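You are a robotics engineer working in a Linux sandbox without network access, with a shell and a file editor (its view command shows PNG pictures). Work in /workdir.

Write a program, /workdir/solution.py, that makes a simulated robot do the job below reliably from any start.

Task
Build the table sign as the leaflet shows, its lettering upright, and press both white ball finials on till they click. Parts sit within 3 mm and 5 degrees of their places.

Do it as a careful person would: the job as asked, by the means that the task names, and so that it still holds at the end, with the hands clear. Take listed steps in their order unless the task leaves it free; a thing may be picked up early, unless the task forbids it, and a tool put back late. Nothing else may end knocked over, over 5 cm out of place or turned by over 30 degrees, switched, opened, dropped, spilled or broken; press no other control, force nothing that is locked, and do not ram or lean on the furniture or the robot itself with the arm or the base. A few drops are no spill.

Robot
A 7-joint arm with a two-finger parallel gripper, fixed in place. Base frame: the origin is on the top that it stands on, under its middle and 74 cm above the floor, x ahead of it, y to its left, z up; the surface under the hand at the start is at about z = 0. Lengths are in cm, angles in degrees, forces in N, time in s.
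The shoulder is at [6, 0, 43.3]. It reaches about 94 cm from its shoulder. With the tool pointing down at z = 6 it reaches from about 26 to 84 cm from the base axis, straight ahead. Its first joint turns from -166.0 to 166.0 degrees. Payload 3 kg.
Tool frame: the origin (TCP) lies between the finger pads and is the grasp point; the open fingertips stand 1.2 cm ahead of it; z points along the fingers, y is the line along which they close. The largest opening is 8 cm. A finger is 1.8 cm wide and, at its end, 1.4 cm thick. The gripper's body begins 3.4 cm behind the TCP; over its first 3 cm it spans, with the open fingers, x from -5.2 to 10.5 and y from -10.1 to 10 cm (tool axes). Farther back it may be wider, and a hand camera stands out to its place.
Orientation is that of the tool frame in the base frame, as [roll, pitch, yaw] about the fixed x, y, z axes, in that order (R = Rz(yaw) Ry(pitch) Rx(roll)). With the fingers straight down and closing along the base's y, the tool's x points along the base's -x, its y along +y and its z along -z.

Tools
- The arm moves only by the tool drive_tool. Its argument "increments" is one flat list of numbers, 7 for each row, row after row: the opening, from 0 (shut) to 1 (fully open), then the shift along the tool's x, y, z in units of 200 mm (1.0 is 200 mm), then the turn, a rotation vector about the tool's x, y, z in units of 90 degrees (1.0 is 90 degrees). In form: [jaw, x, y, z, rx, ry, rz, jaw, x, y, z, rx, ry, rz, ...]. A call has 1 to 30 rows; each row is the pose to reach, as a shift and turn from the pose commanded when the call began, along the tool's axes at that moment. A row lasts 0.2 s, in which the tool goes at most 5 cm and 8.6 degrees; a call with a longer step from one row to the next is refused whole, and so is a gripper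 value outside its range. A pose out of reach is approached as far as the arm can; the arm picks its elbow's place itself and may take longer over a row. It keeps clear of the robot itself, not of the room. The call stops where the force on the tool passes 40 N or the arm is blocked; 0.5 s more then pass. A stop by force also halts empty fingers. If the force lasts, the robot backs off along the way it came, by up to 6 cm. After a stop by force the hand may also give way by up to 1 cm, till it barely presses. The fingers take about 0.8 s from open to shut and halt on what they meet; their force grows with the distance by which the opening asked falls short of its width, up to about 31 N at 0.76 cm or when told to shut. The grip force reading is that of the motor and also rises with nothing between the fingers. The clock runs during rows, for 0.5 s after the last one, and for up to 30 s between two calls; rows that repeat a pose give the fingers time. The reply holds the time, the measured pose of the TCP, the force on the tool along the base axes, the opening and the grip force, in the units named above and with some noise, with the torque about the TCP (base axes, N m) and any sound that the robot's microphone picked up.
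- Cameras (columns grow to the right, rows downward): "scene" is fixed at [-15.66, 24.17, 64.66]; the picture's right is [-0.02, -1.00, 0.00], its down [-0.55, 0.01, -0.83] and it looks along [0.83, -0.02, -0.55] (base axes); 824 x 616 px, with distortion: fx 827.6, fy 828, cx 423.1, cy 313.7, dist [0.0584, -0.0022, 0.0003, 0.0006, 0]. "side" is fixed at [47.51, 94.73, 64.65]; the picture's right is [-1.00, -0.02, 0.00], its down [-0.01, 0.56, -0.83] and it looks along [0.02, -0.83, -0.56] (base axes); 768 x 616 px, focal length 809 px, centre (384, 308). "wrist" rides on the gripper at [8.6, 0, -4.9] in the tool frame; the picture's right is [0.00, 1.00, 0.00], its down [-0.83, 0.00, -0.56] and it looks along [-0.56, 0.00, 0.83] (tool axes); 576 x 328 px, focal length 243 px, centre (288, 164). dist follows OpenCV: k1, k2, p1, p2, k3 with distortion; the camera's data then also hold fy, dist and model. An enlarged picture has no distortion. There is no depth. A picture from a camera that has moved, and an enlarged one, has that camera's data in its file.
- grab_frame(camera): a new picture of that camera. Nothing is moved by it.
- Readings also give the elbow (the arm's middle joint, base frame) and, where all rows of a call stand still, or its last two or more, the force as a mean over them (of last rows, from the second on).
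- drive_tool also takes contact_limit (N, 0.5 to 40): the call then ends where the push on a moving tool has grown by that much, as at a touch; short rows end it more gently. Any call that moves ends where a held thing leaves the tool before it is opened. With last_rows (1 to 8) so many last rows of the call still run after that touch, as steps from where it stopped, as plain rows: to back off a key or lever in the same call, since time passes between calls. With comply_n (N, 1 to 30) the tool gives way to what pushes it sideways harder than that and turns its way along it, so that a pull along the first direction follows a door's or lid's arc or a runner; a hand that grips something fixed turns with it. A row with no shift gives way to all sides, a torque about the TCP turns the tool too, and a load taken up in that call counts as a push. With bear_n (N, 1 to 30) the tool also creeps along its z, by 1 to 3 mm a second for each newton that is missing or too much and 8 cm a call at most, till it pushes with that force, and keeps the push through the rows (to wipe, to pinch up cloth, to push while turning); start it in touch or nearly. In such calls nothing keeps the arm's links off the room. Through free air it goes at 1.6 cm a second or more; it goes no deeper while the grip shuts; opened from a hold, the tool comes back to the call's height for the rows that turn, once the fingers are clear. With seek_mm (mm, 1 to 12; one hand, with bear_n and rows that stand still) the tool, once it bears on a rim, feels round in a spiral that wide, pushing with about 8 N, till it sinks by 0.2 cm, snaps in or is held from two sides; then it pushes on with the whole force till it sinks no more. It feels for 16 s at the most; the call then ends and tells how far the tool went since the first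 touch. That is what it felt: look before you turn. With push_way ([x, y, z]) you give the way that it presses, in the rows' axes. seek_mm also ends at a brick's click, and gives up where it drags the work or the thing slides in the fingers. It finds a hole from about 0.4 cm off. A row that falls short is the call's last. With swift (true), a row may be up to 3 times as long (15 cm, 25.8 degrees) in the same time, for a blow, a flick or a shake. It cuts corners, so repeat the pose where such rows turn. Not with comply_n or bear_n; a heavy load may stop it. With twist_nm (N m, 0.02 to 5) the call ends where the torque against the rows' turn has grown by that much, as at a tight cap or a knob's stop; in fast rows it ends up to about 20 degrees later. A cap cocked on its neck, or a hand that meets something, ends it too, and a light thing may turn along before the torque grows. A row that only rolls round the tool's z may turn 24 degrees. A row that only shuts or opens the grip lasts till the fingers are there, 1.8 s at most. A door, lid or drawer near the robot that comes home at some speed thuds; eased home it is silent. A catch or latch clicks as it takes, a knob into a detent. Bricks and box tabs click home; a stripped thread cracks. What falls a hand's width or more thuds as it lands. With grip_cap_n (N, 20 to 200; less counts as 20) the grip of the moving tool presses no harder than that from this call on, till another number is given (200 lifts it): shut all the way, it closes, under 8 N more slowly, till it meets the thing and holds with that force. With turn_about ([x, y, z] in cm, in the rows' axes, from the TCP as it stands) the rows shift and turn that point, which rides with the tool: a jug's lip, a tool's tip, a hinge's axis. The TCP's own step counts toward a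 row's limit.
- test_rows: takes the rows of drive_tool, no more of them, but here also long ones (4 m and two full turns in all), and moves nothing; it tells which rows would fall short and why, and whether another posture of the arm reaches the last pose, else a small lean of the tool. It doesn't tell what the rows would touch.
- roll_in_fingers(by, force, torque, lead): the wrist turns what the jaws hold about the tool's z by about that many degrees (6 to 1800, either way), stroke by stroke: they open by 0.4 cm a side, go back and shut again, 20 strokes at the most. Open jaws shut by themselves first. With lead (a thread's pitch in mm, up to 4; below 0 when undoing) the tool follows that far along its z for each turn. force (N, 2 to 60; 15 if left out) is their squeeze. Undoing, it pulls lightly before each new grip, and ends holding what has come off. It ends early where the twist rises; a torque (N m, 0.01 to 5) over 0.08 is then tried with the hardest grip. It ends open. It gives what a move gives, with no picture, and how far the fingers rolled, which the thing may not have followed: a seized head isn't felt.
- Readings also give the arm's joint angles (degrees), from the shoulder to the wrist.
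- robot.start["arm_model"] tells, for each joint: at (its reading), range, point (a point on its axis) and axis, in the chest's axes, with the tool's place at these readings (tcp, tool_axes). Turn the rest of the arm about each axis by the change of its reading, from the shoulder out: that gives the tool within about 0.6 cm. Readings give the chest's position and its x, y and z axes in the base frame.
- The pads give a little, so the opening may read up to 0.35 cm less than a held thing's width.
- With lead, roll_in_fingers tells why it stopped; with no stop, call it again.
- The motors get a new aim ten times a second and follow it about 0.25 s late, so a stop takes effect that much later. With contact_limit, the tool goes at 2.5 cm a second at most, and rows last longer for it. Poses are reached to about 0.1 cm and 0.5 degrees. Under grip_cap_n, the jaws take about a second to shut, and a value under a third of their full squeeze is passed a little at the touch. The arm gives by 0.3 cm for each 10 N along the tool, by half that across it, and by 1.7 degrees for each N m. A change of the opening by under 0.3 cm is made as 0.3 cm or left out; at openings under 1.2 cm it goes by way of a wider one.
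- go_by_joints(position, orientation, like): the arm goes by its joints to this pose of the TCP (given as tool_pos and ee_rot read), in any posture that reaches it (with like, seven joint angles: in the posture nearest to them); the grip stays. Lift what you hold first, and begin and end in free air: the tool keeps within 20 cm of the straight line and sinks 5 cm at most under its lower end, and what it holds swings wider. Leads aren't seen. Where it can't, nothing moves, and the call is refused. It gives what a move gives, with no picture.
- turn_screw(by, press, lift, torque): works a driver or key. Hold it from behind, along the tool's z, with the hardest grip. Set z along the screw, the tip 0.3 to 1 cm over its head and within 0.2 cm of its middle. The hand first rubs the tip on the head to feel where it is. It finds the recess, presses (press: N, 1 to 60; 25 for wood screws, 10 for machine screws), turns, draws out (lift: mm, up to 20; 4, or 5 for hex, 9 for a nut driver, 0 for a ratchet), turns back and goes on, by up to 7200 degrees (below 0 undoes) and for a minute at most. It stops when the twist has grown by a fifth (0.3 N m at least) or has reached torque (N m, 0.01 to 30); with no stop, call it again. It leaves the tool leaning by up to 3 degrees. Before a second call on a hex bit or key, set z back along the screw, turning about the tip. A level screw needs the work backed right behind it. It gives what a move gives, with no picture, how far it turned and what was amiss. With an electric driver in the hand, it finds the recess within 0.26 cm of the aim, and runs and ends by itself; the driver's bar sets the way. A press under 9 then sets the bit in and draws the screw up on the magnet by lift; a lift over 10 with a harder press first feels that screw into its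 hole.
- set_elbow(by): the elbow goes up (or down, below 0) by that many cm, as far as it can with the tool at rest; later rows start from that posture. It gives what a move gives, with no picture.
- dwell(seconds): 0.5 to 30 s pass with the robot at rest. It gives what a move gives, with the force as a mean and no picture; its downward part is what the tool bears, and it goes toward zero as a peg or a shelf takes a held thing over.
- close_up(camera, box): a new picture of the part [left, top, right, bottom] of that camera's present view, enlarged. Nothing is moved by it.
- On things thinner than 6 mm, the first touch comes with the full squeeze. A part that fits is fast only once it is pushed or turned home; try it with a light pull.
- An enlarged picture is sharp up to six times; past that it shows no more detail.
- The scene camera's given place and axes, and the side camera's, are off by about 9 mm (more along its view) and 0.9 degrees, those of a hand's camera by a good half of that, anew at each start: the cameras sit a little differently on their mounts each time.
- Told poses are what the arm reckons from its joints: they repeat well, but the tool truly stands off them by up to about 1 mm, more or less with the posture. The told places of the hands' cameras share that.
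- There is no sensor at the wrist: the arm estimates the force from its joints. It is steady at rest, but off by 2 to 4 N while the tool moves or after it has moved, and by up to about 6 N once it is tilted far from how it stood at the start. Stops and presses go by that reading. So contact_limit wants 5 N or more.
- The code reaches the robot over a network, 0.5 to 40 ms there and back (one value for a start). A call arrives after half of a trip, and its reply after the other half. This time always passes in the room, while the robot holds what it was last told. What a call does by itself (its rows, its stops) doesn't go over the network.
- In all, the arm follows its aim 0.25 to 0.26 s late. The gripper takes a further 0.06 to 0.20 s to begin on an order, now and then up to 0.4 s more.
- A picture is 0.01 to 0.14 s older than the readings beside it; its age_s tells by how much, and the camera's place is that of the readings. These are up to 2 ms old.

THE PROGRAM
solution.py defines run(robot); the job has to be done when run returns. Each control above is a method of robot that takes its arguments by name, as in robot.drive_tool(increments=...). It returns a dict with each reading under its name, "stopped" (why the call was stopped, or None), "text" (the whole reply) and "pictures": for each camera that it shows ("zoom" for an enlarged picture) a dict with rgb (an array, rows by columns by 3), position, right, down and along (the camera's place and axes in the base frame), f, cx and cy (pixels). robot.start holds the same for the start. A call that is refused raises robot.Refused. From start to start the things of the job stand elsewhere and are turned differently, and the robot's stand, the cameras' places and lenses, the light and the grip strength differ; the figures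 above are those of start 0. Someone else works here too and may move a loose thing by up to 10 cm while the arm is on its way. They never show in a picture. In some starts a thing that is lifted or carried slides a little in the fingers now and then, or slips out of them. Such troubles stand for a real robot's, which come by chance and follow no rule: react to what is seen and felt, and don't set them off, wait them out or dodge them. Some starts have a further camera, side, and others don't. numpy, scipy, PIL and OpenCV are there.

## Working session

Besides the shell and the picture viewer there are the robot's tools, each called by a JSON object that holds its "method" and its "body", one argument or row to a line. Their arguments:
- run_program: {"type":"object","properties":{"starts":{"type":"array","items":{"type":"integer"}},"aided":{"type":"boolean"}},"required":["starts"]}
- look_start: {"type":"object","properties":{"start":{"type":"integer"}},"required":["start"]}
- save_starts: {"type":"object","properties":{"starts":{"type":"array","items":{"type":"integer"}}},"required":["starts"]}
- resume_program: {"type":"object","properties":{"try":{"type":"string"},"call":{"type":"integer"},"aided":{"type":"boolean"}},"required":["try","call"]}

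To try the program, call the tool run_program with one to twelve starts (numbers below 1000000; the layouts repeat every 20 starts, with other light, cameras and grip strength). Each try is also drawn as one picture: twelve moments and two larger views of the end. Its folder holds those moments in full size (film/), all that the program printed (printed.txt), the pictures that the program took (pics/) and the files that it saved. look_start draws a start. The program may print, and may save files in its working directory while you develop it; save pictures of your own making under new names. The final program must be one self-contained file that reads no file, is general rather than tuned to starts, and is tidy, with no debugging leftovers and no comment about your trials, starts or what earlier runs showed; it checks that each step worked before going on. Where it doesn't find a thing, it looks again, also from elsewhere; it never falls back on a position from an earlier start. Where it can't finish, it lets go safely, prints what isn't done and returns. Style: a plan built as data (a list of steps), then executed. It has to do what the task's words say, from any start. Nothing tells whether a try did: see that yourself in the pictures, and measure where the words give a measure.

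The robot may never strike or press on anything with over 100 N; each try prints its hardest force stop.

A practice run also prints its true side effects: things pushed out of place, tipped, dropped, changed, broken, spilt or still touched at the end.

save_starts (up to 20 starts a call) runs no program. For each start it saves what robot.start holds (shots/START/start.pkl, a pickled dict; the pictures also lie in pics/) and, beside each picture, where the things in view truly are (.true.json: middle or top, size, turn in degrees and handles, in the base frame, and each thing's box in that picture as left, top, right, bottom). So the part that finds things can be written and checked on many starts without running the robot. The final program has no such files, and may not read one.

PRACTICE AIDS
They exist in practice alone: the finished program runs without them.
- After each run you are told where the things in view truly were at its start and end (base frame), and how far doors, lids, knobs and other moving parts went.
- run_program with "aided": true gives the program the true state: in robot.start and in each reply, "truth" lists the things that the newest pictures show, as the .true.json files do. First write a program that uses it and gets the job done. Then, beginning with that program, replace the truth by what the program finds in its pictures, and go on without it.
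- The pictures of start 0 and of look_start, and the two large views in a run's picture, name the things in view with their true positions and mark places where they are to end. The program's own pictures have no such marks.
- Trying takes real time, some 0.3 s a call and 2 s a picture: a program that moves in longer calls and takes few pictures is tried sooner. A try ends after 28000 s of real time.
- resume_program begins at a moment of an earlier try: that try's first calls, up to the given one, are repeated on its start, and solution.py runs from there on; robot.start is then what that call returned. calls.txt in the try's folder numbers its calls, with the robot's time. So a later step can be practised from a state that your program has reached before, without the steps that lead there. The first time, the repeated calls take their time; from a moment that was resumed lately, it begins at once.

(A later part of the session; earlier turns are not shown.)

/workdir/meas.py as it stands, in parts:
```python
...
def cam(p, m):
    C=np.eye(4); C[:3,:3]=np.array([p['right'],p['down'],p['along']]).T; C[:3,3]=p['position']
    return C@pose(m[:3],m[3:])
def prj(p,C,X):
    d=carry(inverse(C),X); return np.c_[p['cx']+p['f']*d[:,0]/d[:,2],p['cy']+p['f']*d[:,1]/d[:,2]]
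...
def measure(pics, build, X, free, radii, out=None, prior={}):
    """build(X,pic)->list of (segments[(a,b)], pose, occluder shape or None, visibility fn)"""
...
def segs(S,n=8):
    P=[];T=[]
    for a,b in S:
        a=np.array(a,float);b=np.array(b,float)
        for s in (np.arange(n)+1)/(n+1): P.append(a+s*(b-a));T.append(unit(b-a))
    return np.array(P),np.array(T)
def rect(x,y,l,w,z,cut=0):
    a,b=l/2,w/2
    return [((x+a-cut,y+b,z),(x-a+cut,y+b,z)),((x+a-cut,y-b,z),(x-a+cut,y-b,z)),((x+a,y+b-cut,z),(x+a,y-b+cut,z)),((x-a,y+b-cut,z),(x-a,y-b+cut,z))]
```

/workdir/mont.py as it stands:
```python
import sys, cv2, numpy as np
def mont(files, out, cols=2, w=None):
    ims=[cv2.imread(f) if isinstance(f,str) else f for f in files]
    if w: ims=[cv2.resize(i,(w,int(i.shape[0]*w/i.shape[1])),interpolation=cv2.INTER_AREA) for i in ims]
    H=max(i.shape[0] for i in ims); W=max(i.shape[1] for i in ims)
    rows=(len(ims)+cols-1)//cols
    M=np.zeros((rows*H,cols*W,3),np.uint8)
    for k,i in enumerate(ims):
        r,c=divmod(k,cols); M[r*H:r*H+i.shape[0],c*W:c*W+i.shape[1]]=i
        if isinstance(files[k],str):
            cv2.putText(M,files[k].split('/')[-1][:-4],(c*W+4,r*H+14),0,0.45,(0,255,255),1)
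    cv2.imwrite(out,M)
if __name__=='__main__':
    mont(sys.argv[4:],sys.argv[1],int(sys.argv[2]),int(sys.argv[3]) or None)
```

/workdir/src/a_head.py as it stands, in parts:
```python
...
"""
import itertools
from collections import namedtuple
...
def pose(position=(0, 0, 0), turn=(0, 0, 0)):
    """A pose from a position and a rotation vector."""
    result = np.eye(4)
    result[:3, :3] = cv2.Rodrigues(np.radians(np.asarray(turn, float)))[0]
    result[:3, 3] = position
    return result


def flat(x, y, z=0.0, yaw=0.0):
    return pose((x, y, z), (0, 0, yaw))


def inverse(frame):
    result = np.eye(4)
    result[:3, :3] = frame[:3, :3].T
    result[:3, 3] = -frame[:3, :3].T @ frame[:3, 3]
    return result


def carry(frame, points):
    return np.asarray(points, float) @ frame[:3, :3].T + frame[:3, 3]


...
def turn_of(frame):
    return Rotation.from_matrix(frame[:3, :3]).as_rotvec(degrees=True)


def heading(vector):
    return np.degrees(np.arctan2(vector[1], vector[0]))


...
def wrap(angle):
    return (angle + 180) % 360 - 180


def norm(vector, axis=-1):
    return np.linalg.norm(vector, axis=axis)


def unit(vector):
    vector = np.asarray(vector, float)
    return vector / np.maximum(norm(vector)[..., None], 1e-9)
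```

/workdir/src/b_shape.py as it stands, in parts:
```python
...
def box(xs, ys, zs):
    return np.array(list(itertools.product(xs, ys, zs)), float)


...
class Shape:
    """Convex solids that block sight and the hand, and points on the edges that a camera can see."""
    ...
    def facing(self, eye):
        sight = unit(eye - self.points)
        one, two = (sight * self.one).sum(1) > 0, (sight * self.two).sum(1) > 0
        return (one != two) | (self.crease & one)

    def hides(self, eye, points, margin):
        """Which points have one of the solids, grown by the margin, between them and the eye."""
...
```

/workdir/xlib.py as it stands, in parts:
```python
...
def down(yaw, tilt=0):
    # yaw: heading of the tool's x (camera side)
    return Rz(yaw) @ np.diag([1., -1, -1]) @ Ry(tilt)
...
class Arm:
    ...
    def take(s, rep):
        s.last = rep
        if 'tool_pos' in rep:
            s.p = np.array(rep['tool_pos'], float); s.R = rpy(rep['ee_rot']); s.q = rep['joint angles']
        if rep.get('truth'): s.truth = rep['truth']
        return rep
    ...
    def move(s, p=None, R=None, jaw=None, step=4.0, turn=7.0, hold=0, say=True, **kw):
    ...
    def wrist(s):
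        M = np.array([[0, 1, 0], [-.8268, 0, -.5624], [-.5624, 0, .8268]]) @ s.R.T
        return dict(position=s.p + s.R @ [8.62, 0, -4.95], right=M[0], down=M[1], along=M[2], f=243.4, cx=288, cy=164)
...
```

```bash
cd /workdir; cat > m2.py <<'EOF'
exec(open('meas.py').read())
L=pickle.load(open('runs/003_start2/log.pkl','rb'))
L4=pickle.load(open('runs/004_start2/log.pkl','rb'))
for p in L4:
    if p['name']=='tenon' and p['cam']=='wrist':
        cv2.imwrite('tmp/t.png',cv2.resize(cv2.convertScaleAbs(p['rgb'][80:180,180:430,::-1].copy(),alpha=1.8),None,fx=3,fy=3,interpolation=cv2.INTER_CUBIC))
    if p['name']=='tenon' and p['cam']=='scene':
        cv2.imwrite('tmp/t2.png',cv2.resize(cv2.convertScaleAbs(p['rgb'][290:390,320:570,::-1].copy(),alpha=1.8),None,fx=3,fy=3,interpolation=cv2.INTER_CUBIC))
def post_shape(X):
    g=X['g']; 
    return Shape([box((-1.1,1.1),(-.9,.9),(X['tl'],X['top'])),box((-X['tx'],X['tx']),(-X['ty'],X['ty']),(0,X['tl']))],spacing=5)
def post(X,p,eye):
    a,b=X['a'],X['b']; top=X['top']; tl=X['tl']; tx,ty=X['tx'],X['ty']; g=X['g']; xs=X['xs']
    S=[((sx*a,sy*b,tl),(sx*a,sy*b,top)) for sx in(-1,1) for sy in (-1,1)]
    P1,T1=segs(S,60)
    S=rect(0,0,2*tx,2*ty,0)+[((sx*tx,sy*ty,0),(sx*tx,sy*ty,tl)) for sx in(-1,1) for sy in (-1,1)]
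    for z in (tl,top):
        S+=[((-a,b,z),(a,b,z)),((-a,-b,z),(a,-b,z)),((a,-b,z),(a,b,z))]
    S+=[((xs,-g,top),(xs,g,top))]
    S+=[((-a+.2,s*g,top-.2),(xs,s*g,top-.2)) for s in (-1,1)][:0]
    P2,T2=segs(S,10)
    an=np.radians(np.arange(0,360,20)); 
    P3=np.c_[X['px']+X['pr']*np.cos(an),X['pr']*np.sin(an),an*0+X['pz']]; T3=np.c_[-np.sin(an),np.cos(an),an*0]
    P=np.r_[P1,P2,P3];T=np.r_[T1,T2,T3]
    if p['name'] in('tenon','held'):
        F=np.eye(4);F[:3,:3]=p['R'];F[:3,3]=p['p']
        F=F@flat(0,0,0,0)@pose((0,0,0),(0,180,0))@pose(X['h'][:3],X['h'][3:])@flat(0,0,0,-90)
    else: F=pose(X['p'][:3],X['p'][3:])@flat(0,0,0,-90)
    vis=None
    if eye is not None:
        e=carry(inverse(F),eye)
        vis=~Shape([box((-a,a),(-b,b),(tl,top)),box((-tx,tx),(-ty,ty),(0,tl))],spacing=5).hides(e,P,-0.01)
        if p['name'] in('tenon','held'): vis&=P[:,2]<10
        else: vis&=P[:,2]>2.1
    return carry(F,P),T@F[:3,:3].T,vis
X=dict(m_wrist=np.array([-0.1,-0.1,0.1,0.05,-0.3,-0.3]),m_scene=np.zeros(6),p=np.array([57.5,-20.3,0.7,0,0,0]),h=np.array([0,0,-12.2,0,0,0.]),a=1.1,b=.9,top=13.6,tl=2.,tx=.7,ty=.6,g=.3,xs=-.1,px=.55,pr=.19,pz=14.6)
top=[p for p in L if p['name'] in('posttop','postlow')]
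ten=[p for p in L4 if p['name'] in('tenon','held') and p['cam']=='wrist']
X=measure(top,post,X,['m_wrist','p'],[16,10,6])
X=measure(top,post,X,['m_wrist','p','top','xs','px','pr','pz','a','b'],[10,6,4,4],'tmp/m.png')
X=measure(ten,post,X,['h'],[25,16,10,6])
X=measure(ten,post,X,['h','tl','tx'],[10,6,4],'tmp/m2.png')
EOF
python3 m2.py; python3 - <<'EOF'
import cv2,numpy as np
a=cv2.imread('/workdir/tmp/m.png');t=np.hstack([cv2.imread('/workdir/tmp/t.png'),cv2.imread('/workdir/tmp/t2.png')])
t=np.pad(t,((0,0),(0,a.shape[1]-t.shape[1]),(0,0)))
cv2.imwrite('/workdir/tmp/m.png',np.vstack([a,t]))
EOF
```

```text
median res 0.59 965 {'m_wrist': [0.138, 0.069, 0.011, 0.516, -1.109, 0.207], 'p': [57.352, -20.459, 0.745, -0.569, 0.475, -0.391]}
median res 0.43 970 {'m_wrist': [0.038, 0.053, 1.918, 0.501, -0.898, -0.05], 'p': [57.346, -20.438, 1.421, -0.424, 0.449, -0.277], 'top': 12.959, 'xs': -0.086, 'px': 0.46, 'pr': 0.177, 'pz': 13.882, 'a': 0.995, 'b': 0.832}
median res 0.73 292 {'h': [0.467, -0.056, -13.385, -0.452, -0.826, 1.331]}
median res 0.53 274 {'h': [0.332, -0.064, -13.082, -0.481, 0.647, 0.816], 'tl': 1.853, 'tx': 0.656}
```

View /workdir/tmp/m.png

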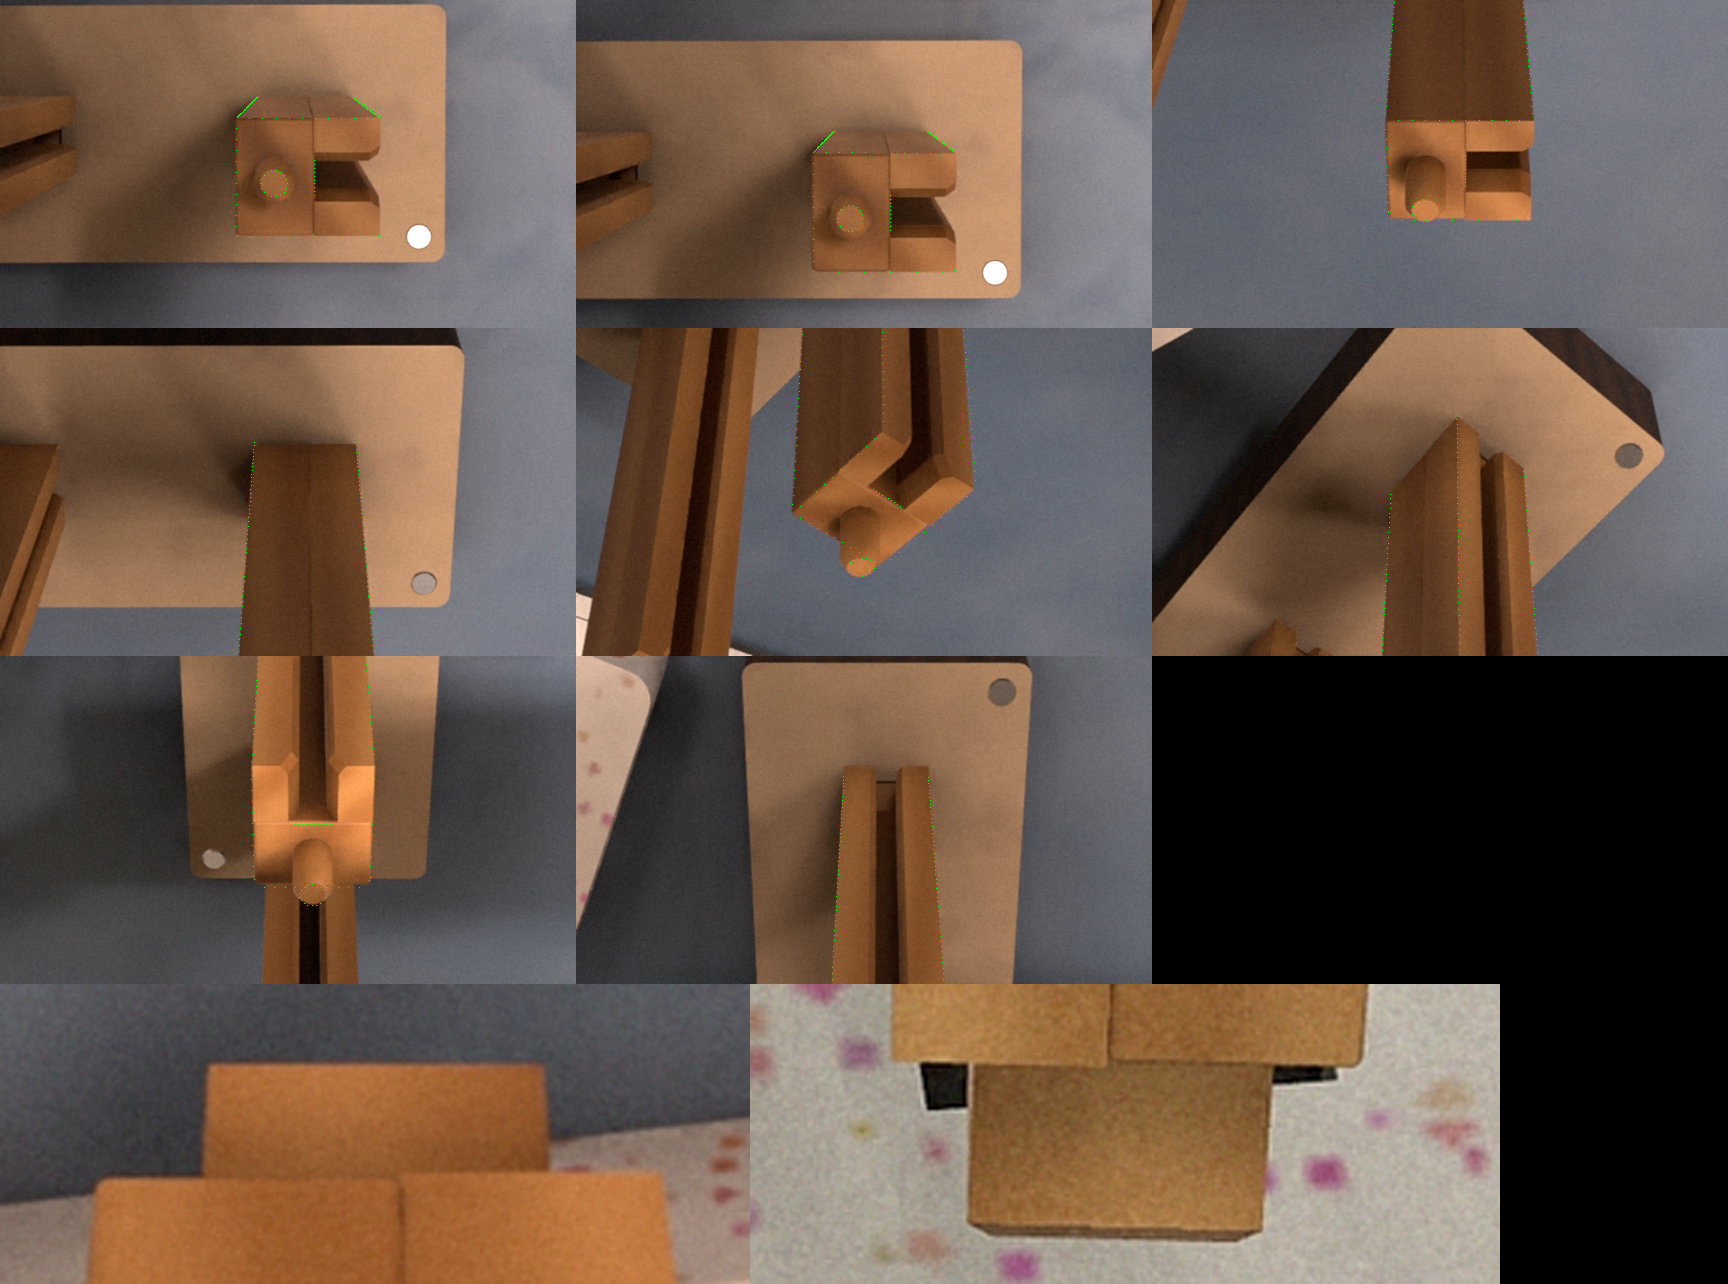

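```bash
cd /workdir; cat > x3.py <<'EOF'
def run(robot):
    a = Arm(robot)
    a.move([45, -10, 24], down(180), say=False)
    p0 = a.p.copy()
    def raw(d, n=1, **kw):
        d = down(180).T @ np.array(d, float)
        rep = a.take(robot.drive_tool(increments=[float(v) for k in range(1, n + 1) for v in [1, *(d / 20 * k / n), 0, 0, 0]], **kw))
        return rep
    tot = np.zeros(3)
    for d in [(0, 0, 0)] * 3 + [(0.03, 0, 0)] * 5 + [(-0.03, 0, 0)] * 5 + [(0, 0.03, 0)] * 5 + [(0, -0.03, 0)] * 5 + [(0, 0, -0.05)] * 4 + [(0, 0, 0.05)] * 4 + [(0, 0, -2), (0, 0, 0), (0, 0, -2), (0,0,2), (0,0,0), (2, 0, 0), (-2, 0, 0), (0, 2, 0), (0, -2, 0)]:
        tot += d; rep = raw(d)
        print(np.round(tot, 2), 'err', np.round(a.p - p0 - tot, 2), np.round(Rot.from_matrix(a.R @ down(180).T).as_rotvec(degrees=True), 1), rep['contact_force'])
    print(rep['text'])
    for k in range(3):
        rep = a.take(robot.grab_frame(camera='wrist')); p = rep['pictures']['wrist']
        print(a.R.T @ (p['position'] - a.p), (a.R.T @ np.array([p['right'], p['down'], p['along']]).T).round(4).ravel(), list(rep))
    try:
        r = robot.go_by_joints(position=[40, 10, 35], orientation=[180, 0, 20]); print(r['text'])
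    except robot.Refused as e: print('refused', e)
EOF
cat xlib.py x3.py > solution.py
```

```text
(no output)
```

{"method": "run_program", "body": {
  "starts": [2]
}}

```text
start 2: the program ran to its end; ended at 34 s after 45 calls; force stops 0; side effects: none; picture: runs/005_start2/film.png
truly, at the start (base frame, cm): terrazzo sign foot middle [42.1, -17.1, 1.6], turned -22.0 degrees; grooved post middle [57.5, -20.3, 8.0], turned -90.0 degrees; grooved post middle [57.5, -26.7, 8.0], turned -90.0 degrees; treats chalkboard middle [22.0, -32.5, 7.2], turned -180.0 degrees; white ball finial middle [10.9, -29.5, 1.1], turned 143.0 degrees; white ball finial middle [26.5, -10.5, 1.1], turned 149.0 degrees
truly, at the end (base frame, cm): terrazzo sign foot middle [42.1, -17.1, 1.6], turned -22.0 degrees; grooved post middle [57.5, -20.3, 8.0], turned -90.0 degrees; grooved post middle [57.5, -26.7, 8.0], turned -90.0 degrees; treats chalkboard middle [22.0, -32.5, 7.2], turned -180.0 degrees; white ball finial middle [10.9, -29.5, 1.1], turned 143.0 degrees; white ball finial middle [26.5, -10.5, 1.1], turned 149.0 degrees
  -0.1  0. ] [-0.9, 0.3, -0.4]
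[ 0.   0.  -0.1] err [0.02 0.   0.  ] [ 0. -0.  0.] [-1.1, 0.2, -0.1]
[ 0.    0.   -0.15] err [0.02 0.   0.06] [ 0.  -0.1  0. ] [-1.1, 0.2, -0.1]
[ 0.   0.  -0.2] err [ 0.01  0.02 -0.02] [ 0. -0.  0.] [-0.9, 0.0, 0.0]
[ 0.    0.   -0.15] err [ 0.01  0.02 -0.06] [ 0.  -0.1  0. ] [-0.8, -0.1, 0.0]
[ 0.   0.  -0.1] err [0.03 0.02 0.01] [ 0.  -0.1  0. ] [-0.8, 0.1, 0.0]
[ 0.    0.   -0.05] err [ 0.02  0.02 -0.06] [ 0. -0.  0.] [-0.7, 0.1, 0.0]
[ 0.  0. -0.] err [0.02 0.03 0.  ] [ 0.  -0.1  0. ] [-0.7, -0.2, -0.4]
[ 0.  0. -2.] err [ 0.01  0.03 -0.04] [ 0. -0.  0.] [0.0, 1.5, 0.5]
[ 0.  0. -2.] err [ 0.    0.03 -0.04] [ 0.  -0.1  0. ] [0.1, 1.4, 0.8]
[ 0.  0. -4.] err [0.02 0.   0.08] [ 0.  -0.1  0. ] [-0.2, 0.3, -0.6]
[ 0.  0. -2.] err [-0.03  0.02  0.03] [ 0.  -0.1  0. ] [0.0, 1.3, -1.0]
[ 0.  0. -2.] err [-0.02  0.02  0.01] [ 0.  -0.1  0. ] [0.0, 1.3, -0.9]
[ 2.  0. -2.] err [ 0.   -0.04 -0.04] [-0.   0.1  0. ] [-1.1, 0.1, -1.5]
[ 0.  0. -2.] err [-0.01  0.01  0.01] [ 0.  -0.2  0. ] [-0.8, 1.2, -0.4]
[ 0.  2. -2.] err [-0.01 -0.02 -0.03] [-0.1 -0.1 -0. ] [-0.6, -0.1, -0.8]
[ 0.  0. -2.] err [ 0.02 -0.02 -0.03] [0.1 0.  0.1] [-0.3, 1.3, -0.8]
t: 30.1
tool_pos: [44.99, -10.01, 21.96]
ee_rot: [179.9, 0.0, -179.9]
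contact_force: [-0.3, 1.3, -0.8]
torque: [-0.26, 0.08, -0.04]
gripper_width: 8.01
gripper_force: 0.1
joint angles: [-10.3, 1.0, -4.0, 155.9, 0.4, 23.1, -14.8]
elbow: [14.5, -2.1, 74.81]
joints allow a turn about the tool's z of: [130.0, -190.0]
chest position: [0.0, 0.01, 43.31]
chest axes: [[1.0, 0.0, 0.0], [0.0, 1.0, 0.0], [0.0, 0.0, 1.0]]
[ 8.66000426  0.01377138 -4.95998352] [ 1.000e-04 -8.276e-01 -5.614e-01  1.000e+00  1.000e-04 -1.000e-04
  1.000e-04 -5.614e-01  8.276e-01] ['stopped', 'text', 'taken', 'pictures']
[ 8.66000426  0.01377138 -4.95998352] [-1.000e-04 -8.275e-01 -5.614e-01  1.000e+00  0.000e+00 -3.000e-04
  3.000e-04 -5.614e-01  8.275e-01] ['stopped', 'text', 'taken', 'pictures']
[ 8.66000426  0.01377138 -4.95998352] [-2.000e-04 -8.274e-01 -5.615e-01  1.000e+00  0.000e+00 -6.000e-04
  5.000e-04 -5.615e-01  8.274e-01] ['stopped', 'text', 'taken', 'pictures']
t: 34.2
tool_pos: [40.0, 10.0, 34.98]
ee_rot: [179.9, 0.1, 19.9]
contact_force: [0.0, 0.8, -0.5]
torque: [0.12, 0.12, -0.04]
gripper_width: 8.01
gripper_force: 0.0
joint angles: [63.3, -39.9, -48.5, 157.6, -35.1, 56.9, -156.5]
elbow: [4.29, -17.2, 70.98]
chest position: [0.0, 0.01, 43.31]
chest axes: [[1.0, 0.0, 0.0], [0.0, 1.0, 0.0], [0.0, 0.0, 1.0]]
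```

```bash
cd /workdir; python3 - <<'EOF'
import pickle,numpy as np
def ray(s,cam,u,v,z):
    p=pickle.load(open(f'shots/{s}/start.pkl','rb'))['pictures'][cam]
    d=p['along']+p['right']*(u-p['cx'])/p['f']+p['down']*(v-p['cy'])/p['f']
    return (p['position']+d*(z-p['position'][2])/d[2]).round(1)
print('plate',ray(10,'scene',514,884-616,10),ray(10,'scene',768,985-616,10),ray(4,'scene',460,154,10),ray(4,'scene',604,222,10),ray(4,'scene',727,160,10),ray(6,'scene',546,964-616,10),ray(6,'scene',750,1058-616,10),ray(17,'scene',1270-824,236,10),ray(17,'scene',1458-824,268,10),ray(17,'scene',1487-824,183,10),ray(17,'scene',1308-824,168,10),ray(8,'scene',470,550,10))
print('pole',ray(10,'scene',757,950-616,10),ray(17,'scene',1447-824,248,10))
print('wall',ray(17,'scene',850-824,365,0),ray(17,'scene',1080-824,190,0),ray(14,'scene',330,880-616,0), 'front',ray(17,'scene',1390-824,480,0))
EOF
cat > src/d_arm.py <<'EOF'


# ---------------------------------------------------------------- the arm's geometry

class Arm:
    """Kinematics of the arm, for many postures at once. Postures are planned with the elbow on top."""

    def __init__(self, start):
        model = start["arm_model"]
        chest = np.eye(4)
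        chest[:3, :3], chest[:3, 3] = np.array(start["chest axes"]).T, start["chest position"]
        self.at = np.array(model["at"], float)
        self.low, self.high = np.array(model["range"], float).T
        self.points = carry(chest, model["point"])
        self.axes = unit(np.array(model["axis"]) @ chest[:3, :3].T)
        self.tool = np.eye(4)
        self.tool[:3, :3] = Rotation.from_matrix(chest[:3, :3] @ np.array(model["tool_axes"]).T).as_matrix()
        self.tool[:3, 3] = carry(chest, model["tcp"])
        self.base = self.points[0] * (1, 1, 0)

    def chain(self, joints):
        """The tool's pose and each joint's point and axis."""
        frame = np.tile(np.eye(4), (len(joints), 1, 1))
        points, axes = np.zeros((2, len(joints), 7, 3))
        for k, angles in enumerate((joints - self.at).T):
            points[:, k] = frame[:, :3, :3] @ self.points[k] + frame[:, :3, 3]
            axes[:, k] = frame[:, :3, :3] @ self.axes[k]
            step = np.tile(np.eye(4), (len(joints), 1, 1))
            step[:, :3, :3] = Rotation.from_rotvec(angles[:, None] * self.axes[k], degrees=True).as_matrix()
            step[:, :3, 3] = self.points[k] - step[:, :3, :3] @ self.points[k]
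            frame = frame @ step
        return frame @ self.tool, points, axes

    def solve(self, goals, seed=None):
        """Joint angles for each goal, and by how much they miss it."""
        goals = np.asarray(goals)
        low, high = self.low + 3, self.high - 3
        low[3], low[5], low[6], high[6] = 38, 6, -720, 720
        if seed is None:
            bearing = heading((goals[:, :3, 3] - self.base).T)
            joints = np.tile([0.0, 15, 0, 120, 0, 50, 0], (len(goals), 1))
            joints[:, 0] = bearing
            joints[:, 6] = wrap(bearing - heading(-goals[:, :3, 0].T))
        else:
            joints = np.broadcast_to(seed, (len(goals), 7)).astype(float)
        for _ in range(20):
            tools, points, axes = self.chain(joints)
            turn = Rotation.from_matrix(goals[:, :3, :3] @ tools[:, :3, :3].transpose(0, 2, 1)).as_rotvec()
            error = np.c_[goals[:, :3, 3] - tools[:, :3, 3], 40 * turn]
            rates = np.concatenate([np.cross(axes, tools[:, None, :3, 3] - points), 40 * axes], axis=2)
            rates[:, 2] = 0
            square = rates @ rates.transpose(0, 2, 1) + 4 * np.eye(7)
            step = np.degrees(np.linalg.solve(square, rates @ error[..., None])[..., 0])
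            joints = np.clip(joints + np.clip(step, -20, 20), low, high)
            joints[:, 2] *= 0.5
        if seed is None:
            middle = (self.low[6] + self.high[6]) / 2
            joints[:, 6] = middle + wrap(joints[:, 6] - middle)
        return joints, norm(error)

    def strain(self, joints, miss):
        """A cost that grows near joint limits, a stretched elbow and a straight wrist."""
        spare = np.minimum(joints - self.low, self.high - joints)
        spare[:, 3] = np.minimum(2.5 * (self.high[3] - joints[:, 3]), joints[:, 3] - 33)
        spare[:, 5] = np.minimum(spare[:, 5], joints[:, 5])
        cost = (np.maximum(1 - spare / 25, 0) ** 2).sum(1) * 6 + (joints[:, 4] / 90) ** 2
        return cost + np.where((miss > 0.15) | (spare.min(1) < 7), 1000 + miss, 0)


def hand_balls(opening):
    """The hand as balls in the tool frame: x, y, z and radius."""
    half = opening / 2
    balls = [(8.8, 0, -5.7, 2.3), (5.5, 0, -7.5, 1.5), (0, 0, -15, 7.5)]
    balls += [(-3.4, y, z, 2) for y in (-1.2, 1.2) for z in (-5.6, -8)]
    balls += [(x, y, -4.9, 1.5) for x in (-1, 1) for y in np.linspace(-8.8, 8.8, 13)]
    balls += [(0, y, -7.6, 3.2) for y in np.linspace(-7.2, 7.2, 7)]
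    for side in (-1, 1):
        balls += [(x, side * (half + 0.7), z, 0.72) for x in (-0.3, 0.3) for z in (0.55, -0.5)]
        balls += [(0, side * (half + 1.4), -1.7, 1.1), (0, side * (half + 1.7), -2.8, 1.2)]
    return np.array(balls)
EOF
cat > src/e_hand.py <<'EOF'


# ---------------------------------------------------------------- moving the hand

def line(start, goal, step, turn=7.5):
    """Evenly spaced poses after start, the last of them goal."""
    move = inverse(start) @ goal
    shift, spin = move[:3, 3], turn_of(move)
    count = int(max(1, np.ceil(norm(shift) / step), np.ceil(norm(spin) / turn)))
    return [start @ pose(shift * k / count, spin * k / count) for k in range(1, count + 1)]


class Hand:
    """Drives the tool and keeps the newest readings. aim is the pose that was last commanded."""

    def __init__(self, robot):
        self.robot = robot
        self.read(robot.start)
        self.aim = self.tool
        self.jaw = min(self.opening / MAX_OPENING, 1.0)

    def read(self, reply):
        self.tool = pose(reply["tool_pos"])
        self.tool[:3, :3] = Rotation.from_euler("xyz", reply["ee_rot"], degrees=True).as_matrix()
        self.joints = np.array(reply["joint angles"], float)
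        self.force = np.array(reply["contact_force"], float)
        self.opening = reply["gripper_width"]
        self.stopped = reply["stopped"]
        self.text = reply["text"]
        debug("   t", reply["t"], "p", reply["tool_pos"], "F", reply["contact_force"], "w", self.opening, "q", self.joints.round().astype(int).tolist(), [l for l in self.text.split("\n") if not l.startswith(("t:", "tool_pos", "ee_rot", "contact_force", "torque", "gripper_", "joint", "elbow", "chest", "mean f"))] or "")  # DEBUG

    def drive(self, poses, **options):
        """Goes through the poses, one row each. Tells whether the hand got to the last one."""
        while poses:
            steps = [inverse(self.aim) @ p for p in poses[:30]]
            steps = list(itertools.takewhile(lambda s: norm(turn_of(s)) < 165, steps))
            rows = [[self.jaw, *(s[:3, 3] / 20), *(turn_of(s) / 90)] for s in steps]
            self.read(self.robot.drive_tool(increments=np.ravel(rows).tolist(), **options))
            self.aim, poses = poses[len(steps) - 1], poses[len(steps):]
            lag = inverse(self.aim) @ self.tool
            if self.stopped or norm(lag[:3, 3]) > 1.5 or norm(turn_of(lag)) > 4:
                self.aim = self.tool
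                return False
        return True

    def go(self, goal, step=3.0, **options):
        return self.drive(line(self.aim, goal, step), **options)

    def set_opening(self, width):
        self.jaw = min(width / MAX_OPENING, 1.0)
        self.drive([self.aim] * 4)

    def rest(self):
        self.read(self.robot.dwell(seconds=0.5))
EOF
cat > src/f_vision.py <<'EOF'


# ---------------------------------------------------------------- pictures

def camera_pose(picture):
    frame = pose(picture["position"])
    axes = np.array([picture["right"], picture["down"], picture["along"]]).T
    frame[:3, :3] = Rotation.from_matrix(axes).as_matrix()
    return frame


def sample(image, pixels):
    """The image's values at pixel positions of shape (rows, columns, 2)."""
    grid = (pixels - 0.5).astype(np.float32)
    return cv2.remap(image, grid[..., 0], grid[..., 1], cv2.INTER_LINEAR, borderMode=cv2.BORDER_CONSTANT)


class View:
    """A picture, the pose of its camera, and where the hand was."""

    def __init__(self, picture, frame, tool, opening):
        self.rgb = picture["rgb"]
        self.size = np.array(self.rgb.shape[1::-1])
        self.focus = np.array([picture["f"], picture.get("fy", picture["f"])])
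        self.centre = np.array([picture["cx"], picture["cy"]])
        self.barrel = picture.get("dist", (0.0, 0.0))[:2]
        self.frame, self.tool, self.opening = frame, tool, opening
        self.eye = frame[:3, 3]

    def project(self, points):
        local = (points - self.eye) @ self.frame[:3, :3]
        plane = local[..., :2] / np.maximum(local[..., 2:], 1e-3)
        square = np.minimum((plane ** 2).sum(-1, keepdims=True), 2)
        return self.centre + self.focus * plane * (1 + self.barrel[0] * square + self.barrel[1] * square ** 2)

    def shows(self, pixels, border=0):
        return ((pixels > border) & (pixels < self.size - border)).all(-1)

    @functools.cached_property
    def tones(self):
        return cv2.GaussianBlur(np.sqrt(self.rgb.astype(np.float32) + 4), (0, 0), 0.9)

    @functools.cached_property
    def grain(self):
        """The gradient that noise alone gives."""
        return float(np.median(norm(self.tones[:, 2:] - self.tones[:, :-2]))) + 0.01

    @functools.cached_property
    def directions(self):
        """Edge directions as doubled angles, of length near 1 on any clear edge."""
        dx, dy = (cv2.Sobel(self.tones, cv2.CV_32F, *axis, scale=0.25) for axis in ((1, 0), (0, 1)))
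        xx, yy, xy = (dx * dx).sum(2), (dy * dy).sum(2), (dx * dy).sum(2)
        level = cv2.dilate(xx + yy, np.ones((5, 5))) + (4 * self.grain) ** 2
        return np.dstack([(xx - yy) / level, 2 * xy / level])

    def edges_near(self, pixels, normals, reach):
        """How far along each normal the nearest clear edge lies, and how clear it is."""
        offsets = np.arange(-reach - 2, reach + 3)
        across = pixels[:, None] + offsets[:, None] * normals[:, None]
        along = normals[:, None, ::-1] * (1, -1)
        profile = np.mean([sample(self.tones, across + k * along) for k in (-1.5, 0, 1.5)], axis=0)
        slope = norm(profile[:, 2:] - profile[:, :-2])
        before, here, after = slope[:, :-2], slope[:, 1:-1], slope[:, 2:]
        offsets = offsets[2:-2]
        peaks = np.where((here >= before) & (here >= after), here, 0)
        best = np.arange(len(pixels)), np.argmax(peaks * np.exp(-(offsets / reach) ** 2 * 1.5), axis=1)
        fine = 0.5 * (before - after)[best] / np.minimum((before - 2 * here + after)[best], -1e-6)
        return offsets[best[1]] + np.clip(fine, -1, 1), np.clip(peaks[best] / self.grain / 2.5 - 0.6, 0, 1)


# ---------------------------------------------------------------- fitting a shape's edges to pictures

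class Part:
    """A shape and its pose: in the base frame, or in the tool frame while it is held."""

    def __init__(self, name, shape, frame=None, held=False):
        self.name, self.shape, self.frame, self.held = name, shape, frame, held

    def at(self, tool):
        return tool @ self.frame if self.held else self.frame


def fingers(opening):
    return [Part("finger", FINGERS[side], pose((0, side * opening / 2, 0)), held=True) for side in (-1, 1)]


def trace(parts, change, pivot, view, blockers):
    """The parts' visible edge points in a view: pixels, normals, and pixel rates for a shift and a turn."""
    parent = view.tool if parts[0].held else np.eye(4)
    placed = [(part.shape, parent @ change @ part.frame) for part in parts]
    points, tangents = [], []
    for shape, frame in placed:
        keep = shape.facing(carry(inverse(frame), view.eye))
        points.append(carry(frame, shape.points[keep]))
        tangents.append(shape.tangents[keep] @ frame[:3, :3].T)
    points, tangents = np.vstack(points), np.vstack(tangents)
    keep = view.shows(view.project(points), 4)
    points, tangents = points[keep], tangents[keep]
    hiders = [(*item, -0.01) for item in placed] + [(p.shape, p.at(view.tool), 0.06) for p in blockers]
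    for shape, frame, margin in hiders:
        back = inverse(frame)
        keep = ~shape.hides(carry(back, view.eye), carry(back, points), margin)
        points, tangents = points[keep], tangents[keep]
    pixels = view.project(points)
    along = view.project(points + 0.01 * tangents) - pixels
    arm = points - carry(parent, pivot)
    moves = [axis + 0 * arm for axis in parent[:3, :3].T]
    moves += [np.radians(np.cross(axis, arm)) for axis in parent[:3, :3].T]
    rates = np.stack([(view.project(points + 0.01 * move) - pixels) * 100 for move in moves], axis=-1)
    stretch = np.sqrt(norm(along) / max(norm(along).max(initial=0), 1e-9))
    return pixels, unit(along)[:, ::-1] * (1, -1), rates, stretch


def nudge(pivot, step):
    return pose(pivot + step[:3], step[3:]) @ pose(-pivot)


def align(traces, views, spread):
    """The shift and turn, within the spread, that lays the traced edges on edges of the same direction."""
    random = np.random.default_rng(0)
    middle, scatter = np.zeros(6), np.diag(spread ** 2)
    best = middle
    for _ in range(7):
        tries = random.multivariate_normal(middle, scatter, 1500)
        tries[0] = best
        score, count = np.zeros(len(tries)), 1e-9
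        for (pixels, normals, rates, weight), view in zip(traces, views):
            if len(pixels) < 3:
                continue
            pick = random.permutation(len(pixels))[:160]
            moved = pixels[pick] + np.einsum("nij,kj->kni", rates[pick], tries)
            sway = np.median(np.einsum("kni,ni->kn", moved - pixels[pick], normals[pick]).std(0))
            blur = np.clip(sway / 5, 0.8, 12)
            found = sample(cv2.GaussianBlur(view.directions, (0, 0), blur), moved) * (1 + blur / 2)
            x, y = normals[pick].T
            score += (found[..., 0] * (x * x - y * y) + found[..., 1] * 2 * x * y) @ weight[pick]
            count += weight[pick].sum()
        score = score / count - 0.004 * ((tries / spread) ** 2).sum(1)
        elite = tries[np.argsort(-score)[:40]]
        best, middle = elite[0], elite[:10].mean(0)
        scatter = 0.8 * np.cov(elite.T) + 0.1 * scatter
    return best


def fit(parts, views, spread, blockers=(), pivot=None, search=True):
    """Fits parts, as one rigid body, to the edges in the views.

    spread tells how far it may be off: along and about the axes of the frame that it is given in.
    Returns the change of pose and the share of its visible edges that the pictures confirm.
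    """
    spread = np.array(spread, float)
    pivot = parts[0].frame[:3, 3] if pivot is None else np.array(pivot, float)
    total = np.zeros(6)

    def traced():
        return [trace(parts, nudge(pivot, total), pivot + total[:3], view, blockers) for view in views]

    if search:
        total = align(traced(), views, spread)
    for reach in (7, 5, 4, 3, 3):
        rows = [(np.einsum("ni,nij->nj", normals, rates), *view.edges_near(pixels, normals, reach), weight)
                for (pixels, normals, rates, weight), view in zip(traced(), views) if len(pixels)]
        if sum(len(row[0]) for row in rows) < 12:
            return np.eye(4), 0.0
        rates, gaps, clear, weight = (np.concatenate(column) for column in zip(*rows))
        step = np.zeros(6)
        for _ in range(5):
            left = gaps - rates @ step
            trust = 0.3 * weight * clear / (1 + (left / (reach / 4)) ** 2)
            square = (rates.T * trust) @ rates + np.diag(spread ** -2)
            step = np.linalg.solve(square, (rates.T * trust) @ gaps - total / spread ** 2)
        total = total + step
    return nudge(pivot, total), float(np.average((np.abs(left) < 1.5) * (clear > 0.3), weights=weight))
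EOF
sed -i 's/^import itertools/import functools\nimport itertools/' src/a_head.py
```

```text
plate [14.9 22.1 10. ] [-19.4  22.9  10. ] [ 14.  -10.5  10. ] [14.6 23.7 10. ] [-21.4  22.6  10. ] [14.9 23.3 10. ] [-20.  25.  10.] [16.6 24.3 10. ] [-17.3  22.4  10. ] [-17.2 -11.4  10. ] [18.8 -4.5 10. ] [12.6 21.9 10. ]
pole [-16.9  17.7  10. ] [-14.3  16.6  10. ]
wall [72.7 73.3  0. ] [69.1  5.7  0. ] [54.1 36.1  0. ] front [-16.8  65.    0. ]
```

```bash
cd /workdir; cat > m3.py <<'EOF'
exec(open('meas.py').read())
L=pickle.load(open('runs/003_start2/log.pkl','rb'))
L4=pickle.load(open('runs/004_start2/log.pkl','rb'))
def ortho(p,F,xs,ys,res,m=np.zeros(6),gain=1.8):
    gx,gy=np.meshgrid(np.arange(xs[0],xs[1],res)+res/2,np.arange(ys[1],ys[0],-res)-res/2)
    uv=prj(p,cam(p,m),carry(F,np.c_[gx.ravel(),gy.ravel(),0*gx.ravel()])).reshape(*gx.shape,2).astype(np.float32)-.5
    im=cv2.convertScaleAbs(cv2.remap(p['rgb'][...,::-1].copy(),uv[...,0],uv[...,1],cv2.INTER_CUBIC),alpha=gain)
    return im
def grid(im,xs,ys,res,st=1):
    for x in np.arange(np.ceil(xs[0]),xs[1],st):
        for y in np.arange(np.ceil(ys[0]),ys[1],st):
            cv2.circle(im,(int((x-xs[0])/res),int((ys[1]-y)/res)),2 if x==0 or y==0 else 1,(0,255,0),-1)
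    return im
p=L4[10]
F=flat(*p['p'],-30)@pose((0,0,0),(90,0,0))
C=cam(p,np.zeros(6))
F=flat(*(p['p']-[0,0,4.15]),150)@pose((0,0,0),(90,0,0))@pose((0,0,0.2))
im=ortho(p,F,(-9,9),(-9,9),0.02)
g=cv2.GaussianBlur(im,(0,0),1.5).astype(float)
m=((g.max(2)<62)&(g[...,0]-g[...,2]<12)).astype(np.uint8)
cv2.imwrite('tmp/m.png',np.hstack([grid(im.copy(),(-9,9),(-9,9),0.02),np.dstack([m*255]*3)]))
pickle.dump(im,open('tmp/b.pkl','wb'))
EOF
python3 m3.py
```

```text
(no output)
```

View /workdir/tmp/m.png

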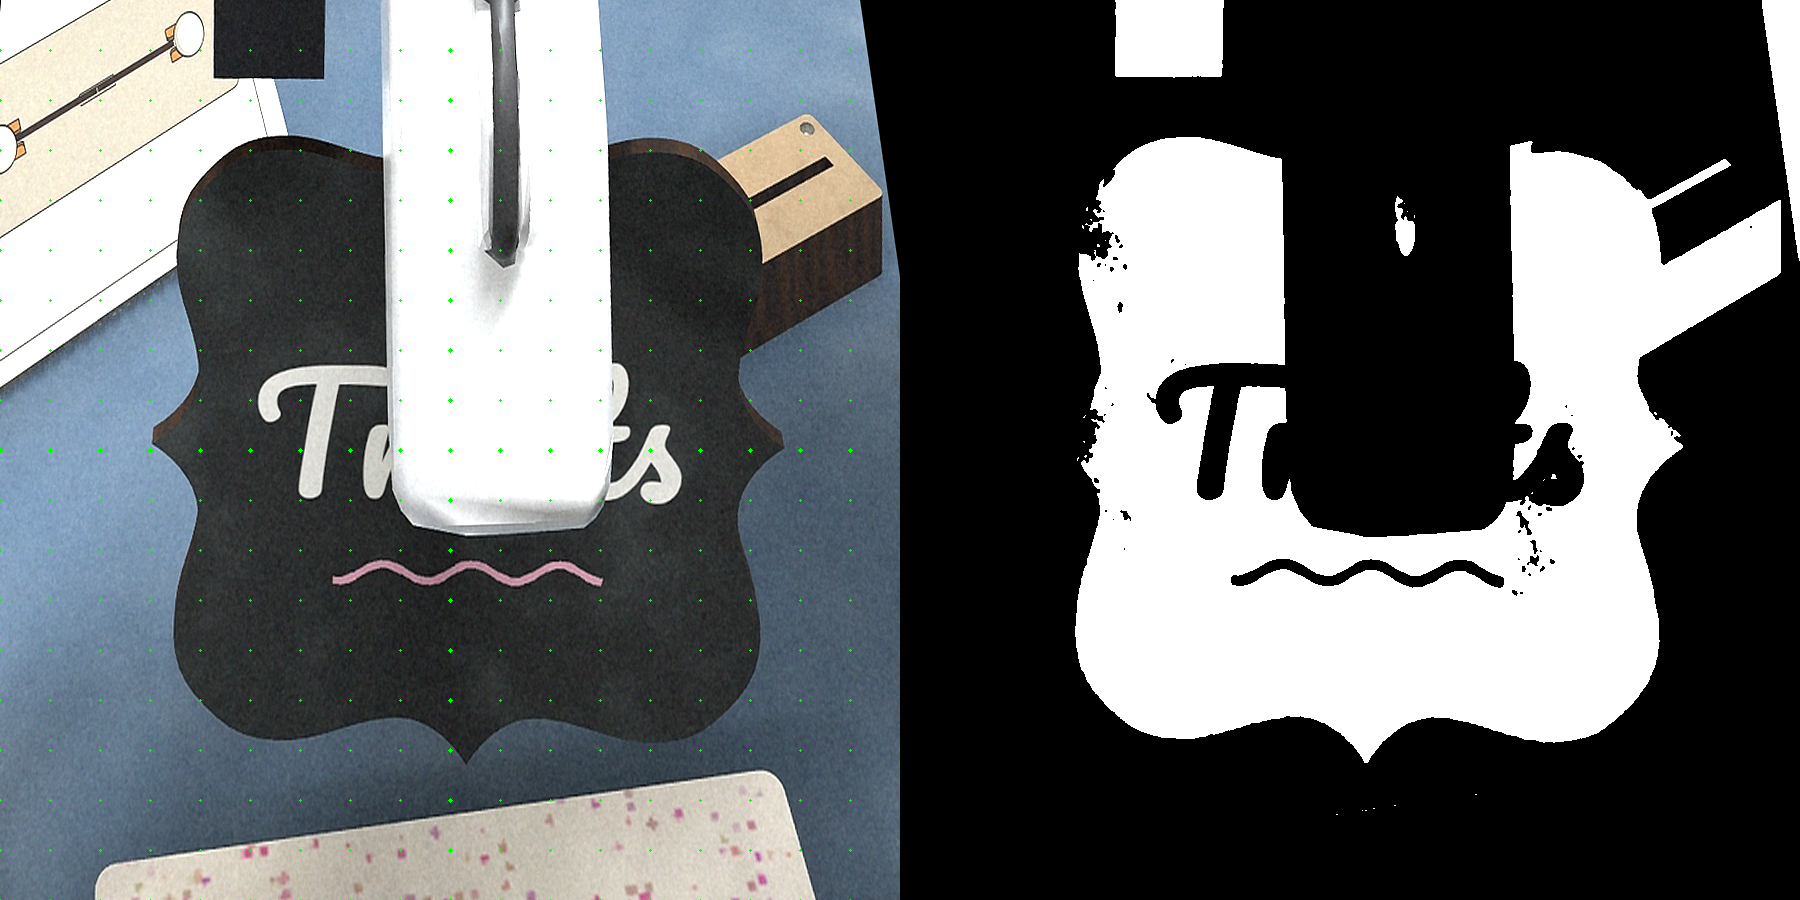

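```bash
cd /workdir; cat > m4.py <<'EOF'
exec(open('m3.py').read().split('p=L4[10]')[0])
im=pickle.load(open('tmp/b.pkl','rb')); g=cv2.GaussianBlur(im,(0,0),1.0).astype(float)[...,0]
def bottom(x):
    c=int(round(467+x*48.6)); col=g[640:790,c]; d=np.diff(col); k=np.argmax(d); return (640+k+1-445.5)/49.1
for x in (0,.15,.3,.5,.8,1.1,1.4,1.8,2.3,2.8,3.3,3.8,4.2,4.6,5.0,5.2,5.4): print(x, round((bottom(x)+bottom(-x))/2,2), round(bottom(x)-bottom(-x),2))
m=np.array([-0.1,-0.1,0.1,0.05,-0.3,-0.3])
# stands
def stand(X,p,eye):
    S=rect(0,0,X['L'],X['W'],0,.5)
    P,T=segs(S,25); F=pose(X['p'][:3],[0,0,X['p'][3]]); 
    vis=np.ones(len(P),bool)
    return carry(F,P),T@F[:3,:3].T,vis
ims=[]
for i,F in [(16,flat(57.5,-23.5,2.7,-90)),(19,flat(57.5,-23.5,2.7,-90)),(24,flat(22,-32.5,3.5,180)),(26,flat(22,-32.5,3.5,180)),(21,flat(57.5,-23.5,2.7,-90)),(23,flat(57.5,-23.5,2.7,-90))]:
    ims.append(grid(ortho(L[i],F,(-9,9),(-4.5,4.5),0.03,m),(-9,9),(-4.5,4.5),0.03))
from mont import mont
mont(ims,'tmp/m.png',3)
p=L4[16]; C=cam(p,np.zeros(6)); print(p['R'].round(2),p['p'],C[:3,3])
EOF
python3 m4.py
```

```text
0 6.47 0.0
0.15 6.3 -0.08
0.3 6.1 -0.04
0.5 5.92 -0.04
0.8 5.71 0.0
1.1 5.59 0.0
1.4 5.56 0.02
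1.8 5.59 0.04
2.3 5.71 0.04
2.8 5.86 0.04
3.3 6.48 1.04
3.8 6.47 0.94
4.2 6.43 0.9
4.6 6.34 0.94
5.0 6.2 1.1
5.2 6.11 1.24
5.4 6.01 1.36
[[-0.09 -0.86  0.5 ]
 [-0.15  0.5   0.85]
 [-0.98 -0.   -0.17]] [55.01  0.08 45.02] [73.41 32.01 74.94]
```

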